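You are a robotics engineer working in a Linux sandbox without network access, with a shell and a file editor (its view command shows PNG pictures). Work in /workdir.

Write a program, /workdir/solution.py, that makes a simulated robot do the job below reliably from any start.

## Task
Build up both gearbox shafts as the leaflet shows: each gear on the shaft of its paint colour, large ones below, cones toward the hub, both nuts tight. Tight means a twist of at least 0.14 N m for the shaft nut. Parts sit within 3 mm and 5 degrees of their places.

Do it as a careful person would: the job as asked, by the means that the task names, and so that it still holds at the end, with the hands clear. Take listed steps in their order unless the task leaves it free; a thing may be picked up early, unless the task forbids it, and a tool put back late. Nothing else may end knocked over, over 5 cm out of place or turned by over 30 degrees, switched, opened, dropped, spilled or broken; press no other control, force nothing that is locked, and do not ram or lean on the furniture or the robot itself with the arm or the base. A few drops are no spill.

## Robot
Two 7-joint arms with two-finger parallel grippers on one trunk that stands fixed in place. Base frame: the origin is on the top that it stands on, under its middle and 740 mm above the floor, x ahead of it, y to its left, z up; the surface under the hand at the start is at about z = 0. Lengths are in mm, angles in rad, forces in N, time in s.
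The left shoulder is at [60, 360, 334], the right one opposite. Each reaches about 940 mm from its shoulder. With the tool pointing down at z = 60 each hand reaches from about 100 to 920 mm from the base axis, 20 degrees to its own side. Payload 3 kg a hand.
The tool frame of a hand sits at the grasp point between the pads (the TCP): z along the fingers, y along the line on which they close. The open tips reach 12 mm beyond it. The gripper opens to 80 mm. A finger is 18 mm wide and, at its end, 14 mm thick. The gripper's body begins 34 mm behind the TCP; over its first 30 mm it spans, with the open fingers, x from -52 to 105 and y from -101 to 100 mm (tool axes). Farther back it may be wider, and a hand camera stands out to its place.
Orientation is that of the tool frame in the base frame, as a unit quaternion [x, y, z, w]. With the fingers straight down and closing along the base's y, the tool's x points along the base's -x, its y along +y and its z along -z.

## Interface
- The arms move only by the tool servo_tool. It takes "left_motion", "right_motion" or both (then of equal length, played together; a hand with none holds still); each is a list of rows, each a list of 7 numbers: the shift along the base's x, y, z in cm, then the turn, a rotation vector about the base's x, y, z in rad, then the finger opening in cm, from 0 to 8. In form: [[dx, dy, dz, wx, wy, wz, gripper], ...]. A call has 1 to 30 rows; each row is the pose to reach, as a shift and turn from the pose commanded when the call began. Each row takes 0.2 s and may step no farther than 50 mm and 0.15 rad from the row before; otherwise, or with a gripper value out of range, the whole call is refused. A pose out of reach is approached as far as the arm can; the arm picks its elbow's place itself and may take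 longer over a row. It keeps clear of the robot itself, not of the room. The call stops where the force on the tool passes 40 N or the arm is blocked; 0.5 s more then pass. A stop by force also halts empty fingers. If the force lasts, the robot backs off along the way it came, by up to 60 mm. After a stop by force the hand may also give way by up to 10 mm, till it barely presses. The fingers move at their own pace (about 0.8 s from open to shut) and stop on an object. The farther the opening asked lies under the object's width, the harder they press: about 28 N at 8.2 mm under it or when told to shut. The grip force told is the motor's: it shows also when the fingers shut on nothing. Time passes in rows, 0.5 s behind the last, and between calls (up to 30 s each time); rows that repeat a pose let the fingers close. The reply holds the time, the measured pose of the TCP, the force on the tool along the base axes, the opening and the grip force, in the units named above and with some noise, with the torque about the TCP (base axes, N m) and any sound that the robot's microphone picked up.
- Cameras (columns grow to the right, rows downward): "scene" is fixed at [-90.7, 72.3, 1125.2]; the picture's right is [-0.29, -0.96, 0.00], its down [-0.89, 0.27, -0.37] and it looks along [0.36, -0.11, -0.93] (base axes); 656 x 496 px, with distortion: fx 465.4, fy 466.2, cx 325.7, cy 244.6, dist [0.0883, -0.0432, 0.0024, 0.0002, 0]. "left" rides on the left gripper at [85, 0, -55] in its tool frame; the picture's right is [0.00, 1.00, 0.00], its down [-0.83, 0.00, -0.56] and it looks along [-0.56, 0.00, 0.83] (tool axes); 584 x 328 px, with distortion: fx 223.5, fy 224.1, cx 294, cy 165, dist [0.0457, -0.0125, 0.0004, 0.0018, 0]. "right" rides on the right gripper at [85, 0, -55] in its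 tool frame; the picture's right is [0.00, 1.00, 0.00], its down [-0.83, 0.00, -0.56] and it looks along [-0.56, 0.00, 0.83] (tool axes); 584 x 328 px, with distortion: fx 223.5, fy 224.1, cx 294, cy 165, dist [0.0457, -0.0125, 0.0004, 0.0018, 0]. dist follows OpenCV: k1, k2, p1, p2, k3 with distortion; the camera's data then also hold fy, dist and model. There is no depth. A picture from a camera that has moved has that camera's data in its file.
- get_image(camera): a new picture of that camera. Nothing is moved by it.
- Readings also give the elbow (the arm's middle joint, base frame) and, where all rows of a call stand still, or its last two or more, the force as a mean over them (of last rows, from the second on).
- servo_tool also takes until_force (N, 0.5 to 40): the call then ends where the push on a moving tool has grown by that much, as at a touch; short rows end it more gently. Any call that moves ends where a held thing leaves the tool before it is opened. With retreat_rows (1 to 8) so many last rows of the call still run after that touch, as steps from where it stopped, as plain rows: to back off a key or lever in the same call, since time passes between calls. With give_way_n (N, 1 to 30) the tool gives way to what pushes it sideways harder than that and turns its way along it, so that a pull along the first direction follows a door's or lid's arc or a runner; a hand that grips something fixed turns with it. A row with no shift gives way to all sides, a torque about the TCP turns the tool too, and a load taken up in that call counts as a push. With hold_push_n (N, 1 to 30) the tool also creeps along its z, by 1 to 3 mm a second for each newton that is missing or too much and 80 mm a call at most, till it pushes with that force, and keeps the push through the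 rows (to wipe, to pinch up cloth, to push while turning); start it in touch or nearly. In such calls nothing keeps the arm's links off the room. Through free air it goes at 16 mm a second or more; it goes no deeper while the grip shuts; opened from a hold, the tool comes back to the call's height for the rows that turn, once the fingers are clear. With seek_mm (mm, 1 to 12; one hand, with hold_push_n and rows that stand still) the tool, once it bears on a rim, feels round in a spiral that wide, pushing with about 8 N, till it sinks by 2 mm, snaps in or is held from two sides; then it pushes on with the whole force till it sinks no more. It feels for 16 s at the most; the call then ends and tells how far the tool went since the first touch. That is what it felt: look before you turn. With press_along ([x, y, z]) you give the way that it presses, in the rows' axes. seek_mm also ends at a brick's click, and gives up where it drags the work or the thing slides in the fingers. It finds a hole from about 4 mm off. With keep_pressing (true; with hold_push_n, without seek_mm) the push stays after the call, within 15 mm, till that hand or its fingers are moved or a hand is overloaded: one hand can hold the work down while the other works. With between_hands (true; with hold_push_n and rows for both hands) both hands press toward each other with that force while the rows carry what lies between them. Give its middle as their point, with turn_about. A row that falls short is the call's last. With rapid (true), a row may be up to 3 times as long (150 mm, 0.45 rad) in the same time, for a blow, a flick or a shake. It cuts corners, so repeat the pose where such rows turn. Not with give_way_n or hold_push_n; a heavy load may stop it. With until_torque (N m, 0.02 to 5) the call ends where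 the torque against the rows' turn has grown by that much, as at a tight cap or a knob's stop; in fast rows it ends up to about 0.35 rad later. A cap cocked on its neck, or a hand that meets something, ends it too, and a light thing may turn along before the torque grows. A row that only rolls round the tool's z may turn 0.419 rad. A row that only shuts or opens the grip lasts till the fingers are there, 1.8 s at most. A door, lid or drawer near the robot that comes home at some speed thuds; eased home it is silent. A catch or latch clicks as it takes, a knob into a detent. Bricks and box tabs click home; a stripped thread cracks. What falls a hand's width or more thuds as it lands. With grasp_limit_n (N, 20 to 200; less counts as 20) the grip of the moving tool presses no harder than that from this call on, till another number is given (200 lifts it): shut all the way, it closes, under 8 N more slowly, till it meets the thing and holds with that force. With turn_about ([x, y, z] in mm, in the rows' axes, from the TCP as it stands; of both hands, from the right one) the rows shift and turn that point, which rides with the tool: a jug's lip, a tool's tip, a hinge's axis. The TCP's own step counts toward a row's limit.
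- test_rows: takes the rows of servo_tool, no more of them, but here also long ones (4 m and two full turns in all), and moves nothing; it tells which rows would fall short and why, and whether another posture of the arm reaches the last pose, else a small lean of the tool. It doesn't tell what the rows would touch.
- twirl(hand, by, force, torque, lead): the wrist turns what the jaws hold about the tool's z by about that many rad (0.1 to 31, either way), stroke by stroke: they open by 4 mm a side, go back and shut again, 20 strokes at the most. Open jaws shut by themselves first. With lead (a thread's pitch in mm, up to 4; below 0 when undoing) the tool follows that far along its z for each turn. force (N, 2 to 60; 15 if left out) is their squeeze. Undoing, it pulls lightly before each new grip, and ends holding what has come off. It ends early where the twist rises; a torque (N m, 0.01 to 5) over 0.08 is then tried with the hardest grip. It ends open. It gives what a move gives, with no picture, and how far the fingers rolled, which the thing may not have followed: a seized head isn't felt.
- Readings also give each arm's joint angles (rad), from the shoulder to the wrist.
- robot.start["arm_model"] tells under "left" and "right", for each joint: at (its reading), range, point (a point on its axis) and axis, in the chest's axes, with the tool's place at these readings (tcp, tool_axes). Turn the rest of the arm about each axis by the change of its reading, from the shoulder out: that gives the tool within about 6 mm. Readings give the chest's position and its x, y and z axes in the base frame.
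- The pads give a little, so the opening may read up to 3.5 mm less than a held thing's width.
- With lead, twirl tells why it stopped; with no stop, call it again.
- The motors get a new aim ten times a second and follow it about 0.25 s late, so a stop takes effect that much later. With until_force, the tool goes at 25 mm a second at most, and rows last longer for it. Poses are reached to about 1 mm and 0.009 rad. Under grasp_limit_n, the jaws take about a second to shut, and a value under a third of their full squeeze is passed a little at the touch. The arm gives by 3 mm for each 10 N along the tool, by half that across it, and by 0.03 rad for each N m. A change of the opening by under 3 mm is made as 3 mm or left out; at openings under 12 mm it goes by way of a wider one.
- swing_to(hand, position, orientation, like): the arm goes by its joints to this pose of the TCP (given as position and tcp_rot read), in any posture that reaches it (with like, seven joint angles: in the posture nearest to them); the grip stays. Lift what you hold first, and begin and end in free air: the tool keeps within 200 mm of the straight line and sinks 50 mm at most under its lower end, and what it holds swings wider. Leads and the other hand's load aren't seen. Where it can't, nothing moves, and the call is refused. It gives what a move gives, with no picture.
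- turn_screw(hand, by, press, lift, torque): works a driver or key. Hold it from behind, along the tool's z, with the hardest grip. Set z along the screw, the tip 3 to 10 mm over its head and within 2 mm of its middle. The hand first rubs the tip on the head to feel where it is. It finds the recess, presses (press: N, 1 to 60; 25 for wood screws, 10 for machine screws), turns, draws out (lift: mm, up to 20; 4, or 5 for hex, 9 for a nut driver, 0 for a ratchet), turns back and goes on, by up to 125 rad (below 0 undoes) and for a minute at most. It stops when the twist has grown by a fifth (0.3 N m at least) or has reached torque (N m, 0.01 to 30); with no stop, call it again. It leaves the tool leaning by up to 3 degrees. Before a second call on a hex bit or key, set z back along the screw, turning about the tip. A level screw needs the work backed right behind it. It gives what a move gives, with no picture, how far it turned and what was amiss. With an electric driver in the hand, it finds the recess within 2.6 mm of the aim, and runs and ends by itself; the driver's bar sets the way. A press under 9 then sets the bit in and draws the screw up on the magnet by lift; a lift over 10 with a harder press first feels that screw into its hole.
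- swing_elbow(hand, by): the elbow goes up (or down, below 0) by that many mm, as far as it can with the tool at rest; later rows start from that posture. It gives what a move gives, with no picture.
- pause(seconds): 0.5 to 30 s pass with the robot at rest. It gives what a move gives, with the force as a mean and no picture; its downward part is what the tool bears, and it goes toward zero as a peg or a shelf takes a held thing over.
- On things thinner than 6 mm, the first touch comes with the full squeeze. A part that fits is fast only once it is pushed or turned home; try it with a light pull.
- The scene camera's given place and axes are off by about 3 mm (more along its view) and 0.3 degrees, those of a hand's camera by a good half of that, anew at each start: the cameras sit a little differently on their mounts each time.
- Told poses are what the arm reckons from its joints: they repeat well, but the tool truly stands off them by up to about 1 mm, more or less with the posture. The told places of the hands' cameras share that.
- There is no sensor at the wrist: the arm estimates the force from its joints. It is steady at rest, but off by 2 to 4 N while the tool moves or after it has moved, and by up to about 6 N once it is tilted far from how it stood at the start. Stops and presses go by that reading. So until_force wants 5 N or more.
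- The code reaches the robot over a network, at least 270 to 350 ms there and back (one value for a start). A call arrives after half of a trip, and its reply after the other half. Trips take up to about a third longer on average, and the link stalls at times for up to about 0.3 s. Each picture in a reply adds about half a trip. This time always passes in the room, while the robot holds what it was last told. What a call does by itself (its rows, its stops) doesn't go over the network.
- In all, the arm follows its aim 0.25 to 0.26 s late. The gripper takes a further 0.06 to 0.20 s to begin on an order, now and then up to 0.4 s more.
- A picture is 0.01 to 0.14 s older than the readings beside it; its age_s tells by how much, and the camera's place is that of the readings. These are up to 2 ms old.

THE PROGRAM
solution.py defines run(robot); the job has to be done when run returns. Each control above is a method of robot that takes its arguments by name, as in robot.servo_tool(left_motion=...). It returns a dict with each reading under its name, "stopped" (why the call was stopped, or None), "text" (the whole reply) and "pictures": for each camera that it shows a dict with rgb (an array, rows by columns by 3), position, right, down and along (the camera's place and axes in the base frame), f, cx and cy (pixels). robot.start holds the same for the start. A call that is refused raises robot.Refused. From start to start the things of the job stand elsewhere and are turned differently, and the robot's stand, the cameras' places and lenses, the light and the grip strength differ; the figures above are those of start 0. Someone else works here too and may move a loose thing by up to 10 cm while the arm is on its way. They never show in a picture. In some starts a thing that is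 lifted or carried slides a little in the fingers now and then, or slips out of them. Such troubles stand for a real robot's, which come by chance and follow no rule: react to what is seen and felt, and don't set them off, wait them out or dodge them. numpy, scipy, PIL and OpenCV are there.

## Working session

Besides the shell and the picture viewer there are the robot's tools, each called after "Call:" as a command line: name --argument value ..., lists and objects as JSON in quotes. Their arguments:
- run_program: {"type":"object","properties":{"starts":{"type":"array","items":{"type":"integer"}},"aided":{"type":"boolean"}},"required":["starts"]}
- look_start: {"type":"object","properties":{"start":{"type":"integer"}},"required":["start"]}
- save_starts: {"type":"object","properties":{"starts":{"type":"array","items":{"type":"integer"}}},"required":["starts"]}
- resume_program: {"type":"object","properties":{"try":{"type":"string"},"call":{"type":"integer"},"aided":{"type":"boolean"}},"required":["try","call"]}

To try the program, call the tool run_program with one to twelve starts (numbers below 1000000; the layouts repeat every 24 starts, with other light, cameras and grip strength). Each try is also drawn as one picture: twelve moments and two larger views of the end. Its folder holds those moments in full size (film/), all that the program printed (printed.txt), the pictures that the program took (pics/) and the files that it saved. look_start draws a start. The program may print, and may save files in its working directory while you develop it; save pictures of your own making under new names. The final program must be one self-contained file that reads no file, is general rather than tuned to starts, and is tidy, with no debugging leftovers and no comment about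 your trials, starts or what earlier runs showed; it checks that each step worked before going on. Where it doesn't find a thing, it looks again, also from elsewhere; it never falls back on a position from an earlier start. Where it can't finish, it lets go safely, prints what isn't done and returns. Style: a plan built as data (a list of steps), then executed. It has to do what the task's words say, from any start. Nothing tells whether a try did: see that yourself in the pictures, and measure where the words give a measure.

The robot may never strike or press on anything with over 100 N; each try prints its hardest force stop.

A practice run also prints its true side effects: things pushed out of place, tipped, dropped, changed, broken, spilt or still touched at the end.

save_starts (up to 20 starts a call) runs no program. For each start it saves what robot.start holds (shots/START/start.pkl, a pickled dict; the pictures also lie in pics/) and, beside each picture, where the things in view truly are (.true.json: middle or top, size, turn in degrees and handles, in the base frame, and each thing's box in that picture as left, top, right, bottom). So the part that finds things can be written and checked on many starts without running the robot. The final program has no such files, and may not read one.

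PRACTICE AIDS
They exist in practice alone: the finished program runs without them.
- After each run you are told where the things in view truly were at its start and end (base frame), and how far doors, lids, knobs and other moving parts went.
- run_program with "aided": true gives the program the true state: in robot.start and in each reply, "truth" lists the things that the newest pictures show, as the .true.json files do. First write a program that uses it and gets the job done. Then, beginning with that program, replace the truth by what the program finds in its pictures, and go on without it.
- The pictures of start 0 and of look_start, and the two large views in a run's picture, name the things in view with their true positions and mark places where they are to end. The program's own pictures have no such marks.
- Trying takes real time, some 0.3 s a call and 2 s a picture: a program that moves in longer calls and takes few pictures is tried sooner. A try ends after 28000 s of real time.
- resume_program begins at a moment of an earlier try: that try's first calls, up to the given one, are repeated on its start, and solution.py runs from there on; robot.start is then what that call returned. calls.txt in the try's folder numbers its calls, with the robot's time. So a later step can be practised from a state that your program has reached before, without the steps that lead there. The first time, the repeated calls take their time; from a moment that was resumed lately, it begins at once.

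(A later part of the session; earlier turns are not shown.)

Call:
run_program --starts '[74,75,76,77,78,79]' --aided true

```text
start 74: the program ran to its end; ended at 334 s after 176 calls; force stops 0; side effects: none; picture: runs/028_start74/film.png
truly, at the start (base frame, mm): ball bearing middle [288.0, 110.0, 7.0], turned 113.0 degrees; large yellow marked gear middle [474.0, 184.0, 14.0], turned 81.0 degrees; synchro hub middle [495.0, 51.0, 11.0], turned 92.0 degrees; brass synchro ring middle [174.0, 272.0, 4.0], turned -149.0 degrees; small yellow marked gear middle [498.0, -157.0, 14.0], turned 26.0 degrees; ball bearing middle [217.0, -191.0, 7.0], turned 18.0 degrees; large blue marked gear middle [189.0, -353.0, 14.0], turned 121.0 degrees; brass synchro ring middle [188.0, -32.0, 4.0], turned 53.0 degrees; synchro hub middle [304.0, -339.0, 11.0], turned -159.0 degrees; brass synchro ring middle [174.0, -499.0, 4.0], turned 105.0 degrees; small blue marked gear middle [612.0, 221.0, 14.0], turned -93.0 degrees; shaft nut middle [336.0, 383.0, 7.0], turned 37.0 degrees; shaft nut middle [430.0, -276.0, 7.0], turned -70.0 degrees; leaflet middle [696.0, -101.0, 133.0], turned -89.0 degrees
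truly, at the end (base frame, mm): large yellow marked gear middle [360.0, -20.0, 68.0], turned 107.0 degrees; brass synchro ring middle [174.0, 272.0, 4.0], turned -149.0 degrees; small yellow marked gear middle [498.0, -157.0, 14.0], turned 26.0 degrees; ball bearing middle [360.0, -160.0, 47.0], turned -157.0 degrees; large blue marked gear middle [189.0, -353.0, 14.0], turned 121.0 degrees; brass synchro ring middle [188.0, -32.0, 4.0], turned 53.0 degrees; synchro hub middle [304.0, -339.0, 11.0], turned -159.0 degrees; brass synchro ring middle [174.0, -499.0, 4.0], turned 105.0 degrees; small blue marked gear middle [612.0, 221.0, 14.0], turned -93.0 degrees; camshaft bearing cap middle [280.0, 875.0, 9.0], turned -90.0 degrees; camshaft bearing cap middle [280.0, 935.0, 9.0], turned -90.0 degrees; camshaft middle [420.0, 849.0, 36.0], turned -90.0 degrees
fit a large blue gear on the blue shaft no hand finds a clear way there

start 75: the program ran to its end; ended at 582 s after 309 calls; force stops 0; side effects: gs nut0 is still touched; picture: runs/028_start75/film.png
truly, at the start (base frame, mm): ball bearing middle [200.0, 56.0, 7.0], turned 1.0 degrees; large yellow marked gear middle [328.0, 216.0, 14.0], turned -101.0 degrees; brass synchro ring middle [297.0, 466.0, 4.0], turned -145.0 degrees; synchro hub middle [477.0, 89.0, 11.0], turned 177.0 degrees; brass synchro ring middle [430.0, 209.0, 4.0], turned -140.0 degrees; small yellow marked gear middle [494.0, -366.0, 14.0], turned 157.0 degrees; ball bearing middle [474.0, -207.0, 7.0], turned 130.0 degrees; large blue marked gear middle [372.0, -468.0, 14.0], turned 23.0 degrees; brass synchro ring middle [331.0, -281.0, 4.0], turned -70.0 degrees; synchro hub middle [484.0, -7.0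, 11.0], turned -113.0 degrees; brass synchro ring middle [172.0, -448.0, 4.0], turned 25.0 degrees; small blue marked gear middle [446.0, 328.0, 14.0], turned 164.0 degrees; shaft nut middle [174.0, 170.0, 7.0], turned 163.0 degrees; shaft nut middle [253.0, -299.0, 7.0], turned -166.0 degrees; leaflet middle [673.0, -49.0, 133.0], turned -94.0 degrees
truly, at the end (base frame, mm): large yellow marked gear middle [360.0, 80.0, 68.0], turned 177.0 degrees; brass synchro ring middle [360.0, 80.0, 99.0], turned 53.0 degrees; synchro hub middle [360.0, 80.0, 88.0], turned -76.0 degrees; small yellow marked gear middle [360.0, 80.0, 109.0], turned 168.0 degrees; large blue marked gear middle [360.0, -60.0, 68.0], turned 91.0 degrees; synchro hub middle [360.0, -60.0, 88.0], turned 3.0 degrees; brass synchro ring middle [360.0, -60.0, 99.0], turned -51.0 degrees; small blue marked gear middle [360.0, -60.0, 109.0], turned 155.0 degrees; shaft nut middle [360.0, 80.0, 140.0], turned 85.0 degrees; shaft nut middle [253.0, -299.0, 7.0], turned -166.0 degrees; leaflet middle [673.0, -49.0, 133.0], turned -94.0 degrees; camshaft bearing cap middle [280.0, 975.0, 9.0], turned -90.0 degrees; camshaft middle [420.0, 949.0, 36.0], turned -90.0 degrees; camshaft bearing cap middle [280.0, 1035.0, 9.0], turned -90.0 degrees
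fit a shaft nut on the yellow shaft the shaft nut does not go over the shaft

start 76: the program ran to its end; ended at 594 s after 317 calls; force stops 0; side effects: gs nut0 is still touched; picture: runs/028_start76/film.png
truly, at the start (base frame, mm): ball bearing middle [572.0, 325.0, 7.0], turned 166.0 degrees; large yellow marked gear middle [324.0, 401.0, 14.0], turned 15.0 degrees; brass synchro ring middle [305.0, 251.0, 4.0], turned 89.0 degrees; synchro hub middle [491.0, 318.0, 11.0], turned 85.0 degrees; brass synchro ring middle [228.0, 84.0, 4.0], turned 53.0 degrees; small yellow marked gear middle [94.0, -192.0, 14.0], turned -110.0 degrees; ball bearing middle [476.0, -83.0, 7.0], turned 34.0 degrees; large blue marked gear middle [388.0, -191.0, 14.0], turned 127.0 degrees; brass synchro ring middle [182.0, -24.0, 4.0], turned 137.0 degrees; synchro hub middle [272.0, -255.0, 11.0], turned 134.0 degrees; brass synchro ring middle [155.0, -108.0, 4.0], turned 13.0 degrees; small blue marked gear middle [103.0, 222.0, 14.0], turned -40.0 degrees; shaft nut middle [376.0, 243.0, 7.0], turned 176.0 degrees; shaft nut middle [489.0, -177.0, 7.0], turned 39.0 degrees; leaflet middle [639.0, 24.0, 133.0], turned -92.0 degrees
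truly, at the end (base frame, mm): ball bearing middle [310.0, -10.0, 47.0], turned 179.0 degrees; large yellow marked gear middle [310.0, 130.0, 68.0], turned -117.0 degrees; brass synchro ring middle [310.0, 130.0, 99.0], turned 105.0 degrees; synchro hub middle [310.0, 130.0, 88.0], turned 88.0 degrees; small yellow marked gear middle [310.0, 130.0, 109.0], turned -133.0 degrees; large blue marked gear middle [310.0, -10.0, 68.0], turned 106.0 degrees; synchro hub middle [310.0, -11.0, 88.0], turned -112.0 degrees; brass synchro ring middle [310.0, -10.0, 99.0], turned 47.0 degrees; small blue marked gear middle [310.0, -10.0, 109.0], turned -91.0 degrees; shaft nut middle [309.0, 131.0, 144.0], turned -132.0 degrees; shaft nut middle [489.0, -177.0, 7.0], turned 39.0 degrees; leaflet middle [639.0, 24.0, 133.0], turned -92.0 degrees
fit a shaft nut on the yellow shaft the shaft nut does not go over the shaft

start 77: the program ran to its end; ended at 693 s after 321 calls; force stops 1, the hardest at 40 N; side effects: gs nut1 is still touched; picture: runs/028_start77/film.png
truly, at the start (base frame, mm): ball bearing middle [512.0, 203.0, 7.0], turned 17.0 degrees; large yellow marked gear middle [158.0, 63.0, 14.0], turned -41.0 degrees; brass synchro ring middle [491.0, 55.0, 4.0], turned 116.0 degrees; synchro hub middle [360.0, 287.0, 11.0], turned 104.0 degrees; brass synchro ring middle [310.0, 146.0, 4.0], turned 95.0 degrees; small yellow marked gear middle [517.0, -361.0, 14.0], turned -77.0 degrees; ball bearing middle [483.0, -250.0, 7.0], turned 26.0 degrees; large blue marked gear middle [314.0, -224.0, 14.0], turned 137.0 degrees; brass synchro ring middle [161.0, -46.0, 4.0], turned 81.0 degrees; synchro hub middle [420.0, -338.0,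 11.0], turned 24.0 degrees; brass synchro ring middle [180.0, -167.0, 4.0], turned -31.0 degrees; small blue marked gear middle [411.0, 175.0, 14.0], turned 15.0 degrees; shaft nut middle [280.0, 24.0, 7.0], turned -113.0 degrees; shaft nut middle [488.0, -33.0, 7.0], turned -89.0 degrees; leaflet middle [687.0, -8.0, 133.0], turned -93.0 degrees
truly, at the end (base frame, mm): large yellow marked gear middle [360.0, 30.0, 68.0], turned -62.0 degrees; brass synchro ring middle [360.0, 30.0, 99.0], turned -156.0 degrees; synchro hub middle [360.0, 30.0, 88.0], turned 72.0 degrees; small yellow marked gear middle [360.0, 30.0, 109.0], turned -70.0 degrees; large blue marked gear middle [360.0, -110.0, 68.0], turned 154.0 degrees; brass synchro ring middle [361.0, -110.0, 99.0], turned -157.0 degrees; synchro hub middle [360.0, -110.0, 88.0], turned 33.0 degrees; small blue marked gear middle [360.0, -110.0, 109.0], turned 32.0 degrees; shaft nut middle [360.0, 30.0, 136.0], turned 61.0 degrees; shaft nut middle [360.0, -110.0, 143.0], turned 130.0 degrees; leaflet middle [687.0, -8.0, 133.0], turned -93.0 degrees; camshaft bearing cap middle [280.0, 925.0, 9.0], turned -90.0 degrees; camshaft middle [420.0, 899.0, 36.0], turned -90.0 degrees; camshaft bearing cap middle [280.0, 985.0, 9.0], turned -90.0 degrees
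fit a shaft nut on the blue shaft the shaft nut does not go over the shaft

start 78: the program ran to its end; ended at 799 s after 331 calls; force stops 0; side effects: gs nut0 is still touched; picture: runs/028_start78/film.png
truly, at the start (base frame, mm): ball bearing middle [184.0, 286.0, 7.0], turned -135.0 degrees; large yellow marked gear middle [427.0, 134.0, 14.0], turned 162.0 degrees; brass synchro ring middle [391.0, 235.0, 4.0], turned 116.0 degrees; synchro hub middle [269.0, 453.0, 11.0], turned 15.0 degrees; brass synchro ring middle [166.0, 507.0, 4.0], turned 19.0 degrees; small yellow marked gear middle [487.0, -296.0, 14.0], turned -5.0 degrees; ball bearing middle [407.0, -131.0, 7.0], turned 64.0 degrees; brass synchro ring middle [486.0, -29.0, 4.0], turned 1.0 degrees; synchro hub middle [210.0, -131.0, 11.0], turned 130.0 degrees; brass synchro ring middle [364.0, -253.0, 4.0], turned -147.0 degrees; small blue marked gear middle [460.0, 320.0, 14.0], turned 72.0 degrees; shaft nut middle [264.0, 343.0, 7.0], turned 77.0 degrees; shaft nut middle [421.0, -13.0, 7.0], turned 130.0 degrees; leaflet middle [648.0, 35.0, 133.0], turned -88.0 degrees
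truly, at the end (base frame, mm): large yellow marked gear middle [310.0, 130.0, 68.0], turned -88.0 degrees; synchro hub middle [310.0, -10.0, 88.0], turned 113.0 degrees; brass synchro ring middle [310.0, -9.0, 99.0], turned 54.0 degrees; small yellow marked gear middle [310.0, 130.0, 109.0], turned -1.0 degrees; large blue marked gear middle [310.0, -10.0, 68.0], turned -109.0 degrees; synchro hub middle [310.0, 130.0, 88.0], turned 177.0 degrees; brass synchro ring middle [310.0, 130.0, 99.0], turned -99.0 degrees; small blue marked gear middle [310.0, -9.0, 109.0], turned 64.0 degrees; shaft nut middle [310.0, -11.0, 144.0], turned -146.0 degrees; shaft nut middle [310.0, 130.0, 130.0], turned -113.0 degrees; leaflet middle [648.0, 35.0, 133.0], turned -88.0 degrees
fit a shaft nut on the blue shaft the shaft nut does not go over the shaft

start 79: the program ran to its end; ended at 613 s after 359 calls; force stops 0; side effects: gs nut0 is still touched; picture: runs/028_start79/film.png
truly, at the start (base frame, mm): ball bearing middle [485.0, 155.0, 7.0], turned -116.0 degrees; large yellow marked gear middle [161.0, 509.0, 14.0], turned -168.0 degrees; brass synchro ring middle [439.0, 507.0, 4.0], turned 153.0 degrees; synchro hub middle [309.0, 397.0, 11.0], turned -35.0 degrees; brass synchro ring middle [304.0, 531.0, 4.0], turned -68.0 degrees; small yellow marked gear middle [475.0, 45.0, 14.0], turned -158.0 degrees; ball bearing middle [462.0, -177.0, 7.0], turned -89.0 degrees; large blue marked gear middle [223.0, 8.0, 14.0], turned -174.0 degrees; brass synchro ring middle [252.0, -201.0, 4.0], turned 138.0 degrees; synchro hub middle [359.0, -181.0, 11.0], turned -135.0 degrees; brass synchro ring middle [289.0, -339.0, 4.0], turned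 -9.0 degrees; small blue marked gear middle [513.0, 341.0, 14.0], turned -176.0 degrees; shaft nut middle [247.0, 99.0, 7.0], turned -164.0 degrees; shaft nut middle [552.0, -19.0, 7.0], turned -127.0 degrees; leaflet middle [705.0, 160.0, 133.0], turned -89.0 degrees
truly, at the end (base frame, mm): large yellow marked gear middle [360.0, 180.0, 68.0], turned -107.0 degrees; synchro hub middle [360.0, 180.0, 88.0], turned 69.0 degrees; brass synchro ring middle [360.0, 180.0, 99.0], turned 80.0 degrees; small yellow marked gear middle [360.0, 180.0, 109.0], turned -24.0 degrees; ball bearing middle [360.0, 40.0, 47.0], turned -85.0 degrees; large blue marked gear middle [360.0, 40.0, 68.0], turned 101.0 degrees; shaft nut middle [360.0, 181.0, 144.0], turned -88.0 degrees; shaft nut middle [552.0, -19.0, 7.0], turned -127.0 degrees; leaflet middle [705.0, 160.0, 133.0], turned -89.0 degrees; camshaft bearing cap middle [280.0, 1075.0, 9.0], turned -90.0 degrees
fit a shaft nut on the yellow shaft the shaft nut does not go over the shaft
```

```bash
cd /workdir; for s in 75 76 77 78 79; do echo == $s; awk '/## fit a shaft nut/{f=1} f' runs/028_start$s/log.txt | grep -v 'pic \[\|swing_\|found' | cut -c1-210; done; echo; tail -25 runs/028_start74/log.txt | cut -c1-230
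```

```text
== 75
## fit a shaft nut on the yellow shaft call 293 38
    296  560.2 servo_ r [ 238.  -816.   368.5] [-0.4 -0.5  1.6] 40.0  
   way 286 right 26 yaw 120 tilt 0 [ 1.36  0.45 -0.    2.25  0.    0.44 -0.73] 
   loc shaft nut 0.91 [172.91 169.98   0.  ] [('shaft nut', [174.0, 170.0, 7.0], 0, [0.0, 13.0])]
    300  571.5 servo_ r [173.5 170.1  15.7] [ 1.4 -2.2  1.3] 40.0  
    301  572.8 servo_ r [173.4 169.9  15.4] [ 1.5 -2.7  1.6] 23.3  
    302  574.2 servo_ r [173.  169.4  65.5] [ 0.2 -2.5 -0.6] 23.3  
   way 13 right 41 yaw 56 tilt 0 [ 0.97  0.19  0.    2.28  0.    0.67 -0.  ] 
   fit shaft nut [ 0.2   0.07  1.42  0.   -0.11] 0.54 [360.9   81.17 159.67] [('shaft nut', [361.0, 80.0, 165.0], 0, [158.0, 171.0]), ('rked gear', [360.0, 80.0, 109.0], 0, [95.0, 123.0])]
    306  579.4 servo_ r [359.4  80.2 157.7] [ 0.2 -2.   1.8] 23.3  
    307  580.9 servo_ r [360.   81.  148.4] [ 0.6 -1.5  3.2] 23.3 stopped in row 1 (right hand): the force on the tool changed by as much as was asked; the commanded pose now l 
   TROUBLE the shaft nut does not go over the shaft
== 76
## fit a shaft nut on the yellow shaft call 302 39
    305  576.5 servo_ l [237.4 816.6 368.6] [ 0.8  1.3 -0.4] 39.5  
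   way 236 left 23 yaw -90 tilt 0 [ 0.35  0.1   0.    2.91 -0.    0.11 -1.22] 
   loc shaft nut 0.84 [376.79 243.     0.  ] [('shaft nut', [376.0, 243.0, 7.0], 0, [0.0, 13.0])]
    308  583.5 servo_ l [376.7 243.   15.2] [0.4 2.  0.5] 39.5  
    309  584.8 servo_ l [376.6 243.   15.3] [0.5 2.  0.6] 23.6  
    310  586.0 servo_ l [375.9 243.8  65.3] [ 1.1  1.1 -0.5] 23.6  
   way 13 left 34 yaw -43 tilt 0 [ 0.74 -0.33 -0.    2.9  -0.    0.56  0.  ] 
   fit shaft nut [ 2.63  0.14 -1.86 -0.   -0.03] 0.78 [313.   127.52 156.55] [('shaft nut', [311.0, 129.0, 165.0], 0, [158.0, 171.0]), ('rked gear', [310.0, 130.0, 109.0], 0, [95.0, 123.0])]
    314  591.6 servo_ l [309.1 131.  159.5] [ 1.5  0.8 -0.5] 23.6  
    315  593.1 servo_ l [308.9 131.3 153.1] [ 0.1  0.8 -0.7] 23.6 stopped in row 1 (left hand): the force on the tool changed by as much as was asked; the commanded pose now li 
   TROUBLE the shaft nut does not go over the shaft
== 77
## fit a shaft nut on the yellow shaft call 289 37
    292  581.1 servo_ r [ 237.4 -817.   368.5] [-2.4  0.  -1. ] 40.0  
   way 20 right 8 yaw 0 tilt 12 [ 1.42  0.28 -0.36  2.63 -0.55  0.16  1.61] 
   loc shaft nut 0.81 [280.09  23.98   0.  ] [('shaft nut', [280.0, 24.0, 7.0], 0, [0.0, 13.0])]
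    297  594.3 servo_ r [277.3  23.8  17.4] [-0.1 -0.8  0.6] 40.0  
    298  595.8 servo_ r [277.3  23.9  17.5] [-0.1 -0.7  0.7] 26.8  
    299  597.1 servo_ r [268.4  22.6  65.8] [-0.2  0.  -1.9] 26.8  
   way 13 right 41 yaw 52 tilt 12 [0.91 0.03 0.   2.57 0.   0.33 0.  ] 
   fit shaft nut [-0.97  0.09  0.4   0.   -0.  ] 0.95 [360.33  29.46 158.39] [('shaft nut', [361.0, 30.0, 165.0], 0, [158.0, 171.0]), ('rked gear', [360.0, 30.0, 109.0], 0, [95.0, 123.0])]
    303  603.6 servo_ r [359.4  28.4 159.7] [-0.4  0.1 -0.8] 26.8  
    304  605.3 servo_ r [359.1  28.9 149.2] [-1.5 -0.7 -0.1] 25.8 stopped in row 1 (right hand): the force on the tool changed by as much as was asked; the commanded pose now l 
    305  666.3 twirl r [358.6  26.7 157.7] [ 0.8 -1.6  0.7] 40.0 [0.08, 0.19, 0.08] 10.263 it turns too hard, or the strokes slip, at about 0.09 N m 
    306  667.5 servo_ r [358.5  26.7 157.6] [ 0.7 -1.7  0.7] 40.0  
    307  668.6 servo_ r [358.7  26.  168.3] [ 1.1  0.4 -0.4] 40.0  
   fit shaft nut [  0.25   0.27 122.44   0.01  -0.01] 0.69 [360.74  30.44 122.48] [('shaft nut', [360.0, 30.0, 136.0], 0, [130.0, 143.0]), ('rked gear', [360.0, 30.0, 109.0], 0, [95.0, 123.0])]
## fit a shaft nut on the blue shaft call 308 38
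   way 79 right 17 yaw -165 tilt 0 [ 0.65  0.44  0.    2.27  0.    0.43 -2.75] 
   loc shaft nut 0.82 [488.37 -33.26   0.  ] [('shaft nut', [488.0, -33.0, 7.0], 0, [0.0, 13.0])]
    312  679.2 servo_ r [489.1 -33.3  15.3] [ 0.6  1.1 -0.7] 40.0  
    313  680.8 servo_ r [489.  -33.3  15.3] [ 0.6  1.1 -0.6] 23.6  
    314  682.3 servo_ r [486.2 -35.9  65.3] [ 0.1 -0.6 -1.3] 23.6  
   way 13 right 41 yaw 40 tilt 0 [ 0.69 -0.17  0.    2.75  0.    0.57 -0.  ] 
   fit shaft nut [-0.82  0.14  0.88 -0.   -0.  ] 0.9 [ 359.74 -110.23  159.08] [('shaft nut', [360.0, -110.0, 165.0], 0, [158.0, 172.0]), ('rked gear', [360.0, -110.0, 109.0], 0, [95.0, 123.0])]
    318  690.2 servo_ r [ 360.1 -110.1  157. ] [-0.6 -1.4 -1.3] 23.6  
    319  691.8 servo_ r [ 360.5 -109.9  151.9] [-1.  -0.5 -0.8] 23.6 stopped in row 1 (right hand): the force on the tool changed by as much as was asked; the commanded pose now l 
   TROUBLE the shaft nut does not go over the shaft
== 78
## fit a shaft nut on the yellow shaft call 298 37
    299  599.2 servo_ l [309.5 -10.5 168.1] [ 0.3 -0.9  1.7] 40.4  
   way 68 left 25 yaw -165 tilt 0 [ 0.8   0.41  0.    2.33 -0.    0.4  -2.08] 
   loc shaft nut 0.84 [420.93 -13.57   0.  ] [('shaft nut', [421.0, -13.0, 7.0], 0, [0.0, 13.0])]
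    303  607.9 servo_ l [420.9 -13.5  15.3] [-1.5 -1.5  1.6] 40.4  
    304  609.4 servo_ l [420.9 -13.4  15.3] [-1.2 -1.1  1.7] 26.8  
    305  610.8 servo_ l [420.4 -12.9  65.2] [ 0.1  0.  -1. ] 26.8  
   way 36 left 34 yaw -43 tilt 0 [ 0.75 -0.33  0.    2.9   0.    0.57  0.  ] 
   fit shaft nut [-0.47 -0.12  0.97  0.   -0.02] 0.79 [309.52 129.83 158.77] [('shaft nut', [310.0, 130.0, 165.0], 0, [158.0, 171.0]), ('rked gear', [310.0, 130.0, 109.0], 0, [95.0, 123.0])]
    308  616.4 servo_ l [309.9 129.6 157.1] [ 1.  -0.9  1.5] 26.8  
    309  618.0 servo_ l [310.3 129.1 146.5] [ 2.5 -0.8 -1. ] 23.7 stopped in row 1 (left hand): the force on the tool changed by as much as was asked; the commanded pose now li 
    310  671.3 twirl l [309.4 129.9 143.4] [-0.9 -0.7 -0.1] 37.7 [-0.01, 0.01, 0.09] 14.992  
    311  734.0 twirl l [309.6 129.6 139.6] [-0.4  0.2  1.3] 37.8 [-0.01, -0.05, 0.1] 14.992  
    312  771.7 twirl l [310.2 130.1 137.9] [-0.8 -0.2 -0.9] 38.0 [-0.01, -0.09, 0.08] 7.261 the twist at the wrist rose to the torque asked for 
    313  773.2 servo_ l [310.2 130.1 137.9] [-0.8 -0.1 -0.9] 41.0  
    314  774.5 servo_ l [309.7 130.3 168.7] [-0.2 -0.9 -0.5] 41.0  
   fit shaft nut [ -0.26   0.07 122.19  -0.01  -0.01] 0.94 [309.2  129.81 122.32] [('shaft nut', [310.0, 130.0, 130.0], 0, [123.0, 136.0]), ('rked gear', [310.0, 130.0, 109.0], 0, [95.0, 123.0])]
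## fit a shaft nut on the blue shaft call 315 38
   way 177 left 24 yaw 180 tilt 0 [-0.1   0.13 -0.1   2.84 -2.59 -0.16 -0.74] 
   loc shaft nut 0.86 [265.01 342.75   0.  ] [('shaft nut', [264.0, 343.0, 7.0], 0, [0.0, 13.0])]
    318  783.0 servo_ l [265.4 342.5  15. ] [-1.   1.3  2.1] 41.0  
    319  784.5 servo_ l [265.5 342.3  15.1] [-1.   1.1  2.2] 23.4  
    320  785.8 servo_ l [265.5 341.4  65.5] [1.8 0.7 0.4] 23.4  
   way 13 left 41 yaw -56 tilt 0 [ 0.98 -0.03  0.    2.57  0.    0.59 -0.  ] [-0.31 -0.    0.31  0.    0.02 -0.   -0.02]
   fit shaft nut [ 0.25  0.24  1.37 -0.   -0.01] 0.95 [309.5  -10.12 158.87] [('shaft nut', [311.0, -11.0, 164.0], 0, [158.0, 171.0]), ('rked gear', [310.0, -9.0, 109.0], 0, [95.0, 123.0])]
    328  796.1 servo_ l [309.2 -10.1 156.8] [-0.7 -0.3  1. ] 23.4  
    329  797.5 servo_ l [308.7  -9.9 152.3] [-2.2  0.6  1.3] 23.5 stopped in row 1 (left hand): the force on the tool changed by as much as was asked; the commanded pose now li 
   TROUBLE the shaft nut does not go over the shaft
== 79
## fit a shaft nut on the yellow shaft call 341 41
    344  589.6 servo_ r [ 237.3 -816.3  368.3] [ 0.5 -0.9  1. ] 39.4  
   way 113 right 25 yaw 0 tilt 0 [ 1.18  0.36 -0.    2.41 -0.    0.36  1.18] 
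   loc shaft nut 0.94 [246.68  98.69   0.  ] [('shaft nut', [247.0, 99.0, 7.0], 0, [0.0, 13.0])]
    349  601.1 servo_ r [247.3  98.8  15.2] [-1.6 -0.7  1.2] 39.4  
    350  602.5 servo_ r [247.3  98.7  15.3] [-1.6 -0.8  1.1] 23.4  
    351  604.0 servo_ r [248.1  98.4  65.6] [-0.6 -0.4 -0.1] 23.4  
   way 13 right 41 yaw 61 tilt 0 [ 1.06  0.4  -0.    1.95  0.    0.79  0.  ] 
   fit shaft nut [ 0.26 -0.18  1.67  0.   -0.02] 0.84 [360.44 180.47 159.07] [('shaft nut', [361.0, 181.0, 165.0], 1, [158.0, 172.0]), ('rked gear', [360.0, 180.0, 109.0], 0, [95.0, 123.0])]
    356  610.9 servo_ r [360.3 180.6 156.7] [ 1.  -1.9  0.6] 23.4  
    357  612.2 servo_ r [360.3 180.4 152. ] [ 1.8 -0.2  1. ] 23.4 stopped in row 1 (right hand): the force on the tool changed by as much as was asked; the commanded pose now l 
   TROUBLE the shaft nut does not go over the shaft

   TROUBLE swing_to was refused: it found no way there; nothing moved
      !! swing_to right swing_to was refused: it found no way there; nothing moved [-0.33  0.09  0.18  2.85  1.68 -0.02 -0.05] [-0.03  0.17  0.42  2.88  2.72 -0.34  0.55]
    161  311.5 swing_ l [237.7 815.8 367.7] [ 0.   1.2 -0.8] 62.3  
    162  315.7 swing_ r [ 445.4 -473.7  107.6] [ 0.2 -0.2 -0.5] 61.9  
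   TROUBLE swing_to was refused: it found no way there; nothing moved
      !! swing_to right swing_to was refused: it found no way there; nothing moved [-0.27  0.1  -0.17  2.86 -0.55 -0.16 -0.11] [ 0.04  0.17 -0.37  2.88 -2.72 -0.34 -0.49]
    164  318.7 swing_ r [ 473.  -338.   172.2] [ 0.1 -0.4 -1.2] 61.9  
   TROUBLE swing_to was refused: it found no way there; nothing moved
      !! swing_to right swing_to was refused: it found no way there; nothing moved [-0.33  0.03  0.02  2.69 -1.64 -0.31 -0.38] [ 0.04  0.17 -0.37  2.88 -2.72 -0.34 -0.49]
    166  320.1 swing_ l [237.6 815.9 367.7] [-0.1  1.3 -0.8] 62.3  
   TROUBLE swing_to was refused: it found no way there; nothing moved
      !! swing_to right swing_to was refused: it found no way there; nothing moved [-0.33  0.03  0.02  2.69 -1.64 -0.31 -0.38] [ 0.46  0.2  -0.62  2.86 -2.75 -0.36 -0.81]
    168  322.7 swing_ r [ 224.2 -295.1   68.2] [ 0.3  1.4 -0.9] 61.9  
   TROUBLE swing_to was refused: it found no way there; nothing moved
      !! swing_to right swing_to was refused: it found no way there; nothing moved [ 0.4   0.15 -0.41  2.88 -2.51 -0.25 -0.81] [ 0.46  0.2  -0.62  2.86 -2.75 -0.36 -0.81]
    170  324.3 swing_ l [237.7 815.9 367.7] [-0.3  1.1 -0.7] 62.3  
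    171  328.3 swing_ r [ 454.2 -586.5  239.6] [ 0.3 -0.8 -0.5] 61.9  
   TROUBLE swing_to was refused: it found no way there; nothing moved
      !! swing_to right swing_to was refused: it found no way there; nothing moved [-0.29 -0.16 -0.36  2.9  -0.36 -0.35 -0.86] [-0.24  0.19  0.55  2.86  2.74 -0.36  0.71]
    173  332.2 swing_ r [ 300.1 -664.8  200.7] [-1.1  0.  -0.6] 61.9  
   TROUBLE swing_to was refused: it found no way there; nothing moved
      !! swing_to right swing_to was refused: it found no way there; nothing moved [-0.44 -0.13 -0.05  2.86  1.41 -0.38  0.18] [-0.24  0.19  0.55  2.86  2.74 -0.36  0.71]
   TROUBLE no hand finds a clear way there
    175 pic [ 85.81   0.07 -53.6 ]
    176 pic [ 84.86  -0.28 -56.06]
```

```bash
cd /workdir; python dev/g3.py 'runs/028_*'; grep -h '^   fit' runs/028*/log.txt | awk '{print}' | cut -c1-130 | grep ' 15[0-9]\.[0-9 ]*\] \[(' | sed 's/\[(.*//' | sort | cut -c8-80 | head -80
```

```text
bearing 14 6 [[15.67, 13.63], [20.91, 13.75], [25.06, 13.64], [25.1, 0.32], [11.43, 0.81]] shift sd [0.35 0.41 0.28]
      0 held n288 good 0.85 w 1.00;      0 hover n384 good 0.99 w 1.00;
      1 held n288 good 0.94 w 1.00;      1 hover n384 good 0.98 w 1.00;
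      2 held n257 good 0.58 w 0.72;      2 hover n384 good 0.74 w 0.70;
      3 held n132 good 0.81 w 0.67;      3 hover n189 good 0.39 w 0.37;
      4 held n70 good 0.97 w 0.95;      4 hover n161 good 0.95 w 0.99;
synchro ring 14 5 [[17.62, 6.82], [17.86, 0.51], [22.9, 7.46], [22.84, 0.22]] shift sd [0.55 0.51 0.47]
      0 held n238 good 0.81 w 0.69;      0 hover n432 good 0.75 w 0.76;
      1 held n117 good 0.96 w 0.98;      1 hover n236 good 0.72 w 0.72;
      2 held n239 good 0.62 w 0.71;      2 hover n432 good 0.79 w 0.89;
      3 held n107 good 0.73 w 0.82;      3 hover n198 good 0.60 w 0.89;
synchro hub 14 6 [[11.4, 17.02], [30.12, 21.99], [30.06, -0.09], [25.77, 22.33]] shift sd [0.55 0.51 0.57]
      0 held n288 good 0.66 w 0.59;      0 hover n384 good 0.82 w 0.93;
      1 held n242 good 0.76 w 0.71;      1 hover n384 good 0.97 w 0.88;
      2 held n130 good 0.79 w 0.88;      2 hover n176 good 0.81 w 0.95;
      3 held n288 good 0.58 w 0.63;      3 hover n384 good 0.54 w 0.72;
shaft nut 13 6 [[8.22, 13.2], [15.45, 0.66]] shift sd [0.56 0.29 0.36]
      0 held n288 good 0.97 w 0.92;      0 hover n336 good 0.95 w 0.99;
      1 held n87 good 0.49 w 0.70;      1 hover n229 good 0.62 w 0.91;
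large yellow gear 14 5 [[-10.52, 13.88], [-4.72, 13.93], [15.39, 27.44], [11.36, 26.26]] shift sd [0.45 0.43 0.41]
      0 held n96 good 0.89 w 0.88;      0 hover n387 good 0.98 w 0.96;
      1 held n120 good 0.84 w 0.90;      1 hover n432 good 0.91 w 0.96;
      2 held n240 good 0.77 w 0.74;      2 hover n432 good 0.64 w 0.70;
      3 held n185 good 0.92 w 0.93;      3 hover n432 good 0.96 w 1.00;
small yellow gear 14 5 [[-11.16, 27.5], [-4.81, 27.53], [11.32, 26.47]] shift sd [0.52 0.47 0.34]
      0 held n240 good 0.80 w 0.95;      0 hover n432 good 0.72 w 0.91;
      1 held n240 good 0.83 w 0.91;      1 hover n432 good 0.93 w 0.97;
      2 held n218 good 0.78 w 0.86;      2 hover n432 good 0.88 w 1.00;
bearing [ 0. -0.  0.  0.  0.] 0.78 [ 360.78 -160.32  157.4 ] 
bearing [ 0.04 -0.72  0.52  0.   -0.01] 0.91 [360.26  39.75 158.53] 
bearing [ 0.06 -0.36  0.54 -0.   -0.  ] 0.91 [360.11 -59.32 158.74] 
bearing [ 0.52  0.1   0.15  0.   -0.01] 0.92 [ 360.43 -110.2   158.55] 
bearing [ 0.53  0.35  0.16  0.   -0.01] 0.86 [310.48 -10.49 158.16] 
bearing [ 0.56 -0.1   0.33  0.   -0.01] 0.9 [359.81  81.01 158.53] 
bearing [-0.03 -0.28 -0.12 -0.   -0.01] 0.93 [360.74 -20.29 157.78] 
bearing [-0.14 -0.03  0.81  0.01 -0.01] 0.82 [309.79 129.97 158.81] 
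bearing [-0.63 -0.15  1.17  0.   -0.01] 0.91 [359.79  30.   159.27] 
bearing [-0.66 -0.68 -0.71 -0.01 -0.01] 0.88 [310.36 130.31 158.29] 
bearing [0. 0. 0. 0. 0.] 0.56 [309.5  -10.16 158.  ] 
bearing [0. 0. 0. 0. 0.] 0.8 [360.38 179.91 157.9 ] 
large blue gear [ 0.35 -0.29 -0.6  -0.    0.01] 0.86 [310.38 -10.32 157.5
large blue gear [-0.07  0.47  1.24  0.   -0.  ] 0.81 [ 360.69 -109.45  15
large blue gear [-4.19 -0.67  0.47 -0.    0.01] 0.81 [357.51 -62.52 158.8
large blue gear [0. 0. 0. 0. 0.] 0.83 [309.92  -9.95 158.3 ] 
large blue gear [0. 0. 0. 0. 0.] 0.88 [360.14  40.05 157.8 ] 
large yellow gear [ 0.52  0.18 -0.95 -0.01  0.24] 0.88 [357.38  26.18 158
large yellow gear [-0.05  0.23  0.51  0.    0.  ] 0.9 [359.7   80.32 159.
large yellow gear [-0.49  0.37  0.59  0.   -0.01] 0.91 [308.91 130.15 158
large yellow gear [-0.7  -0.18 -0.22 -0.    0.  ] 0.85 [310.9  130.2  157
large yellow gear [-1.   -0.27  0.69 -0.   -0.01] 0.89 [360.42 -18.59 158
large yellow gear [-1.44 -0.3  -0.56 -0.    0.  ] 0.8 [360.   180.78 157.
shaft nut [ 0.2   0.07  1.42  0.   -0.11] 0.54 [360.9   81.17 159.67] 
shaft nut [ 0.25  0.24  1.37 -0.   -0.01] 0.95 [309.5  -10.12 158.87] 
shaft nut [ 0.26 -0.18  1.67  0.   -0.02] 0.84 [360.44 180.47 159.07] 
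shaft nut [ 2.63  0.14 -1.86 -0.   -0.03] 0.78 [313.   127.52 156.55] 
shaft nut [-0.47 -0.12  0.97  0.   -0.02] 0.79 [309.52 129.83 158.77] 
shaft nut [-0.82  0.14  0.88 -0.   -0.  ] 0.9 [ 359.74 -110.23  159.08] 
shaft nut [-0.97  0.09  0.4   0.   -0.  ] 0.95 [360.33  29.46 158.39] 
small blue gear [ 0.42  0.45 -0.12  0.    0.01] 0.67 [310.23  -9.96 158.4
small blue gear [ 0.5   0.68  0.13  0.   -0.  ] 0.71 [360.95  39.69 158.1
small blue gear [-0.01  0.21  0.34  0.01 -0.01] 0.76 [ 359.95 -109.23  15
small blue gear [-0.31  0.18  0.53 -0.   -0.01] 0.79 [309.56 -10.66 158.6
small blue gear [-1.01  0.45  0.79  0.   -0.01] 0.77 [360.   -58.97 158.4
small yellow gear [ 0. -0.  0. -0.  0.] 0.93 [360.61 179.91 157.7 ] 
small yellow gear [ 0.3   0.07  0.09 -0.   -0.  ] 0.93 [310.64 130.08 158
small yellow gear [ 0.32 -0.28  0.26  0.    0.  ] 0.96 [309.5  130.06 158
small yellow gear [-0.15 -0.69  0.7   0.   -0.  ] 0.95 [360.06  30.04 158
small yellow gear [-0.54 -0.32  0.44  0.   -0.  ] 0.94 [359.31  79.33 158
synchro hub [ 0.03 -0.12  0.44 -0.   -0.01] 0.75 [ 360.37 -109.8   158.34
synchro hub [-0. -0. -0. -0. -0.] 0.69 [310.55 -10.23 158.  ] 
synchro hub [-0.07 -0.35  1.41  0.   -0.  ] 0.73 [359.9   30.51 159.33] 
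synchro hub [-0.4  -0.43  0.47 -0.   -0.01] 0.74 [310.41 129.73 158.17] 
synchro hub [-0.55  0.29  0.67 -0.   -0.  ] 0.82 [360.15 180.01 158.17] 
synchro hub [-0.8   0.44  0.93 -0.   -0.01] 0.81 [359.59  80.99 159.03] 
synchro hub [-0.97  0.14  1.17  0.   -0.01] 0.8 [359.86 -59.22 159.37] 
synchro hub [-1.07 -0.07  0.46 -0.   -0.01] 0.74 [360.19  38.99 158.36] 
synchro hub [-1.28  0.33  0.92 -0.   -0.01] 0.85 [308.33  -9.38 159.12] 
synchro hub [-1.55 -0.13  0.94  0.   -0.01] 0.77 [308.65 130.   159.05] 
synchro ring [ 0.09  0.07 -0.05 -0.   -0.  ] 0.75 [309.88 -11.06 157.95] 
synchro ring [ 0.26 -0.12  0.99 -0.   -0.  ] 0.79 [ 360.49 -109.98  158.3
synchro ring [ 0.46  0.12  0.18 -0.    0.01] 0.74 [310.89 129.7  157.98] 
synchro ring [ 0.58  0.17 -0.18 -0.   -0.01] 0.85 [309.67 130.37 157.42] 
synchro ring [ 0.88  0.48 -0.15 -0.   -0.01] 0.8 [310.95 129.05 157.95] 
synchro ring [-0.02  0.02  0.27  0.   -0.  ] 0.81 [360.23 180.18 158.37] 
synchro ring [-0.16 -0.04  1.13 -0.01  0.01] 0.79 [359.41 -59.99 159.22] 
synchro ring [-0.17 -0.09  1.06 -0.    0.01] 0.74 [360.1   30.3  158.96] 
synchro ring [-0.32 -0.14  0.84  0.    0.  ] 0.82 [359.74  40.28 158.35] 
synchro ring [-0.33 -0.26  1.3  -0.    0.01] 0.72 [360.2   39.63 158.8 ] 
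synchro ring [-0.37 -0.13  0.78 -0.    0.  ] 0.75 [309.21 129.88 159.58] 
synchro ring [-0.38  0.38  0.78 -0.    0.01] 0.68 [359.11 -59.54 159.48] 
synchro ring [-0.39 -0.24  0.75 -0.   -0.  ] 0.72 [ 359.97 -109.98  158.5
synchro ring [-0.57  0.04  0.15 -0.   -0.  ] 0.78 [308.86  -9.83 158.15] 
synchro ring [-0.76  0.05  0.85 -0.    0.01] 0.72 [308.67  -9.89 158.45] 
synchro ring [-0.79  0.43  1.15  0.    0.  ] 0.82 [359.79  80.75 158.55] 
synchro ring [0. 0. 0. 0. 0.] 0.63 [310.67  -9.3  157.4 ] 
synchro ring [0. 0. 0. 0. 0.] 0.66 [360.61 180.   158.  ] 
synchro ring [0.09 0.09 1.48 0.   0.  ] 0.76 [359.38  80.   158.77] 
synchro ring [0.11 0.11 1.13 0.   0.  ] 0.76 [360.1   30.46 159.14] 
```

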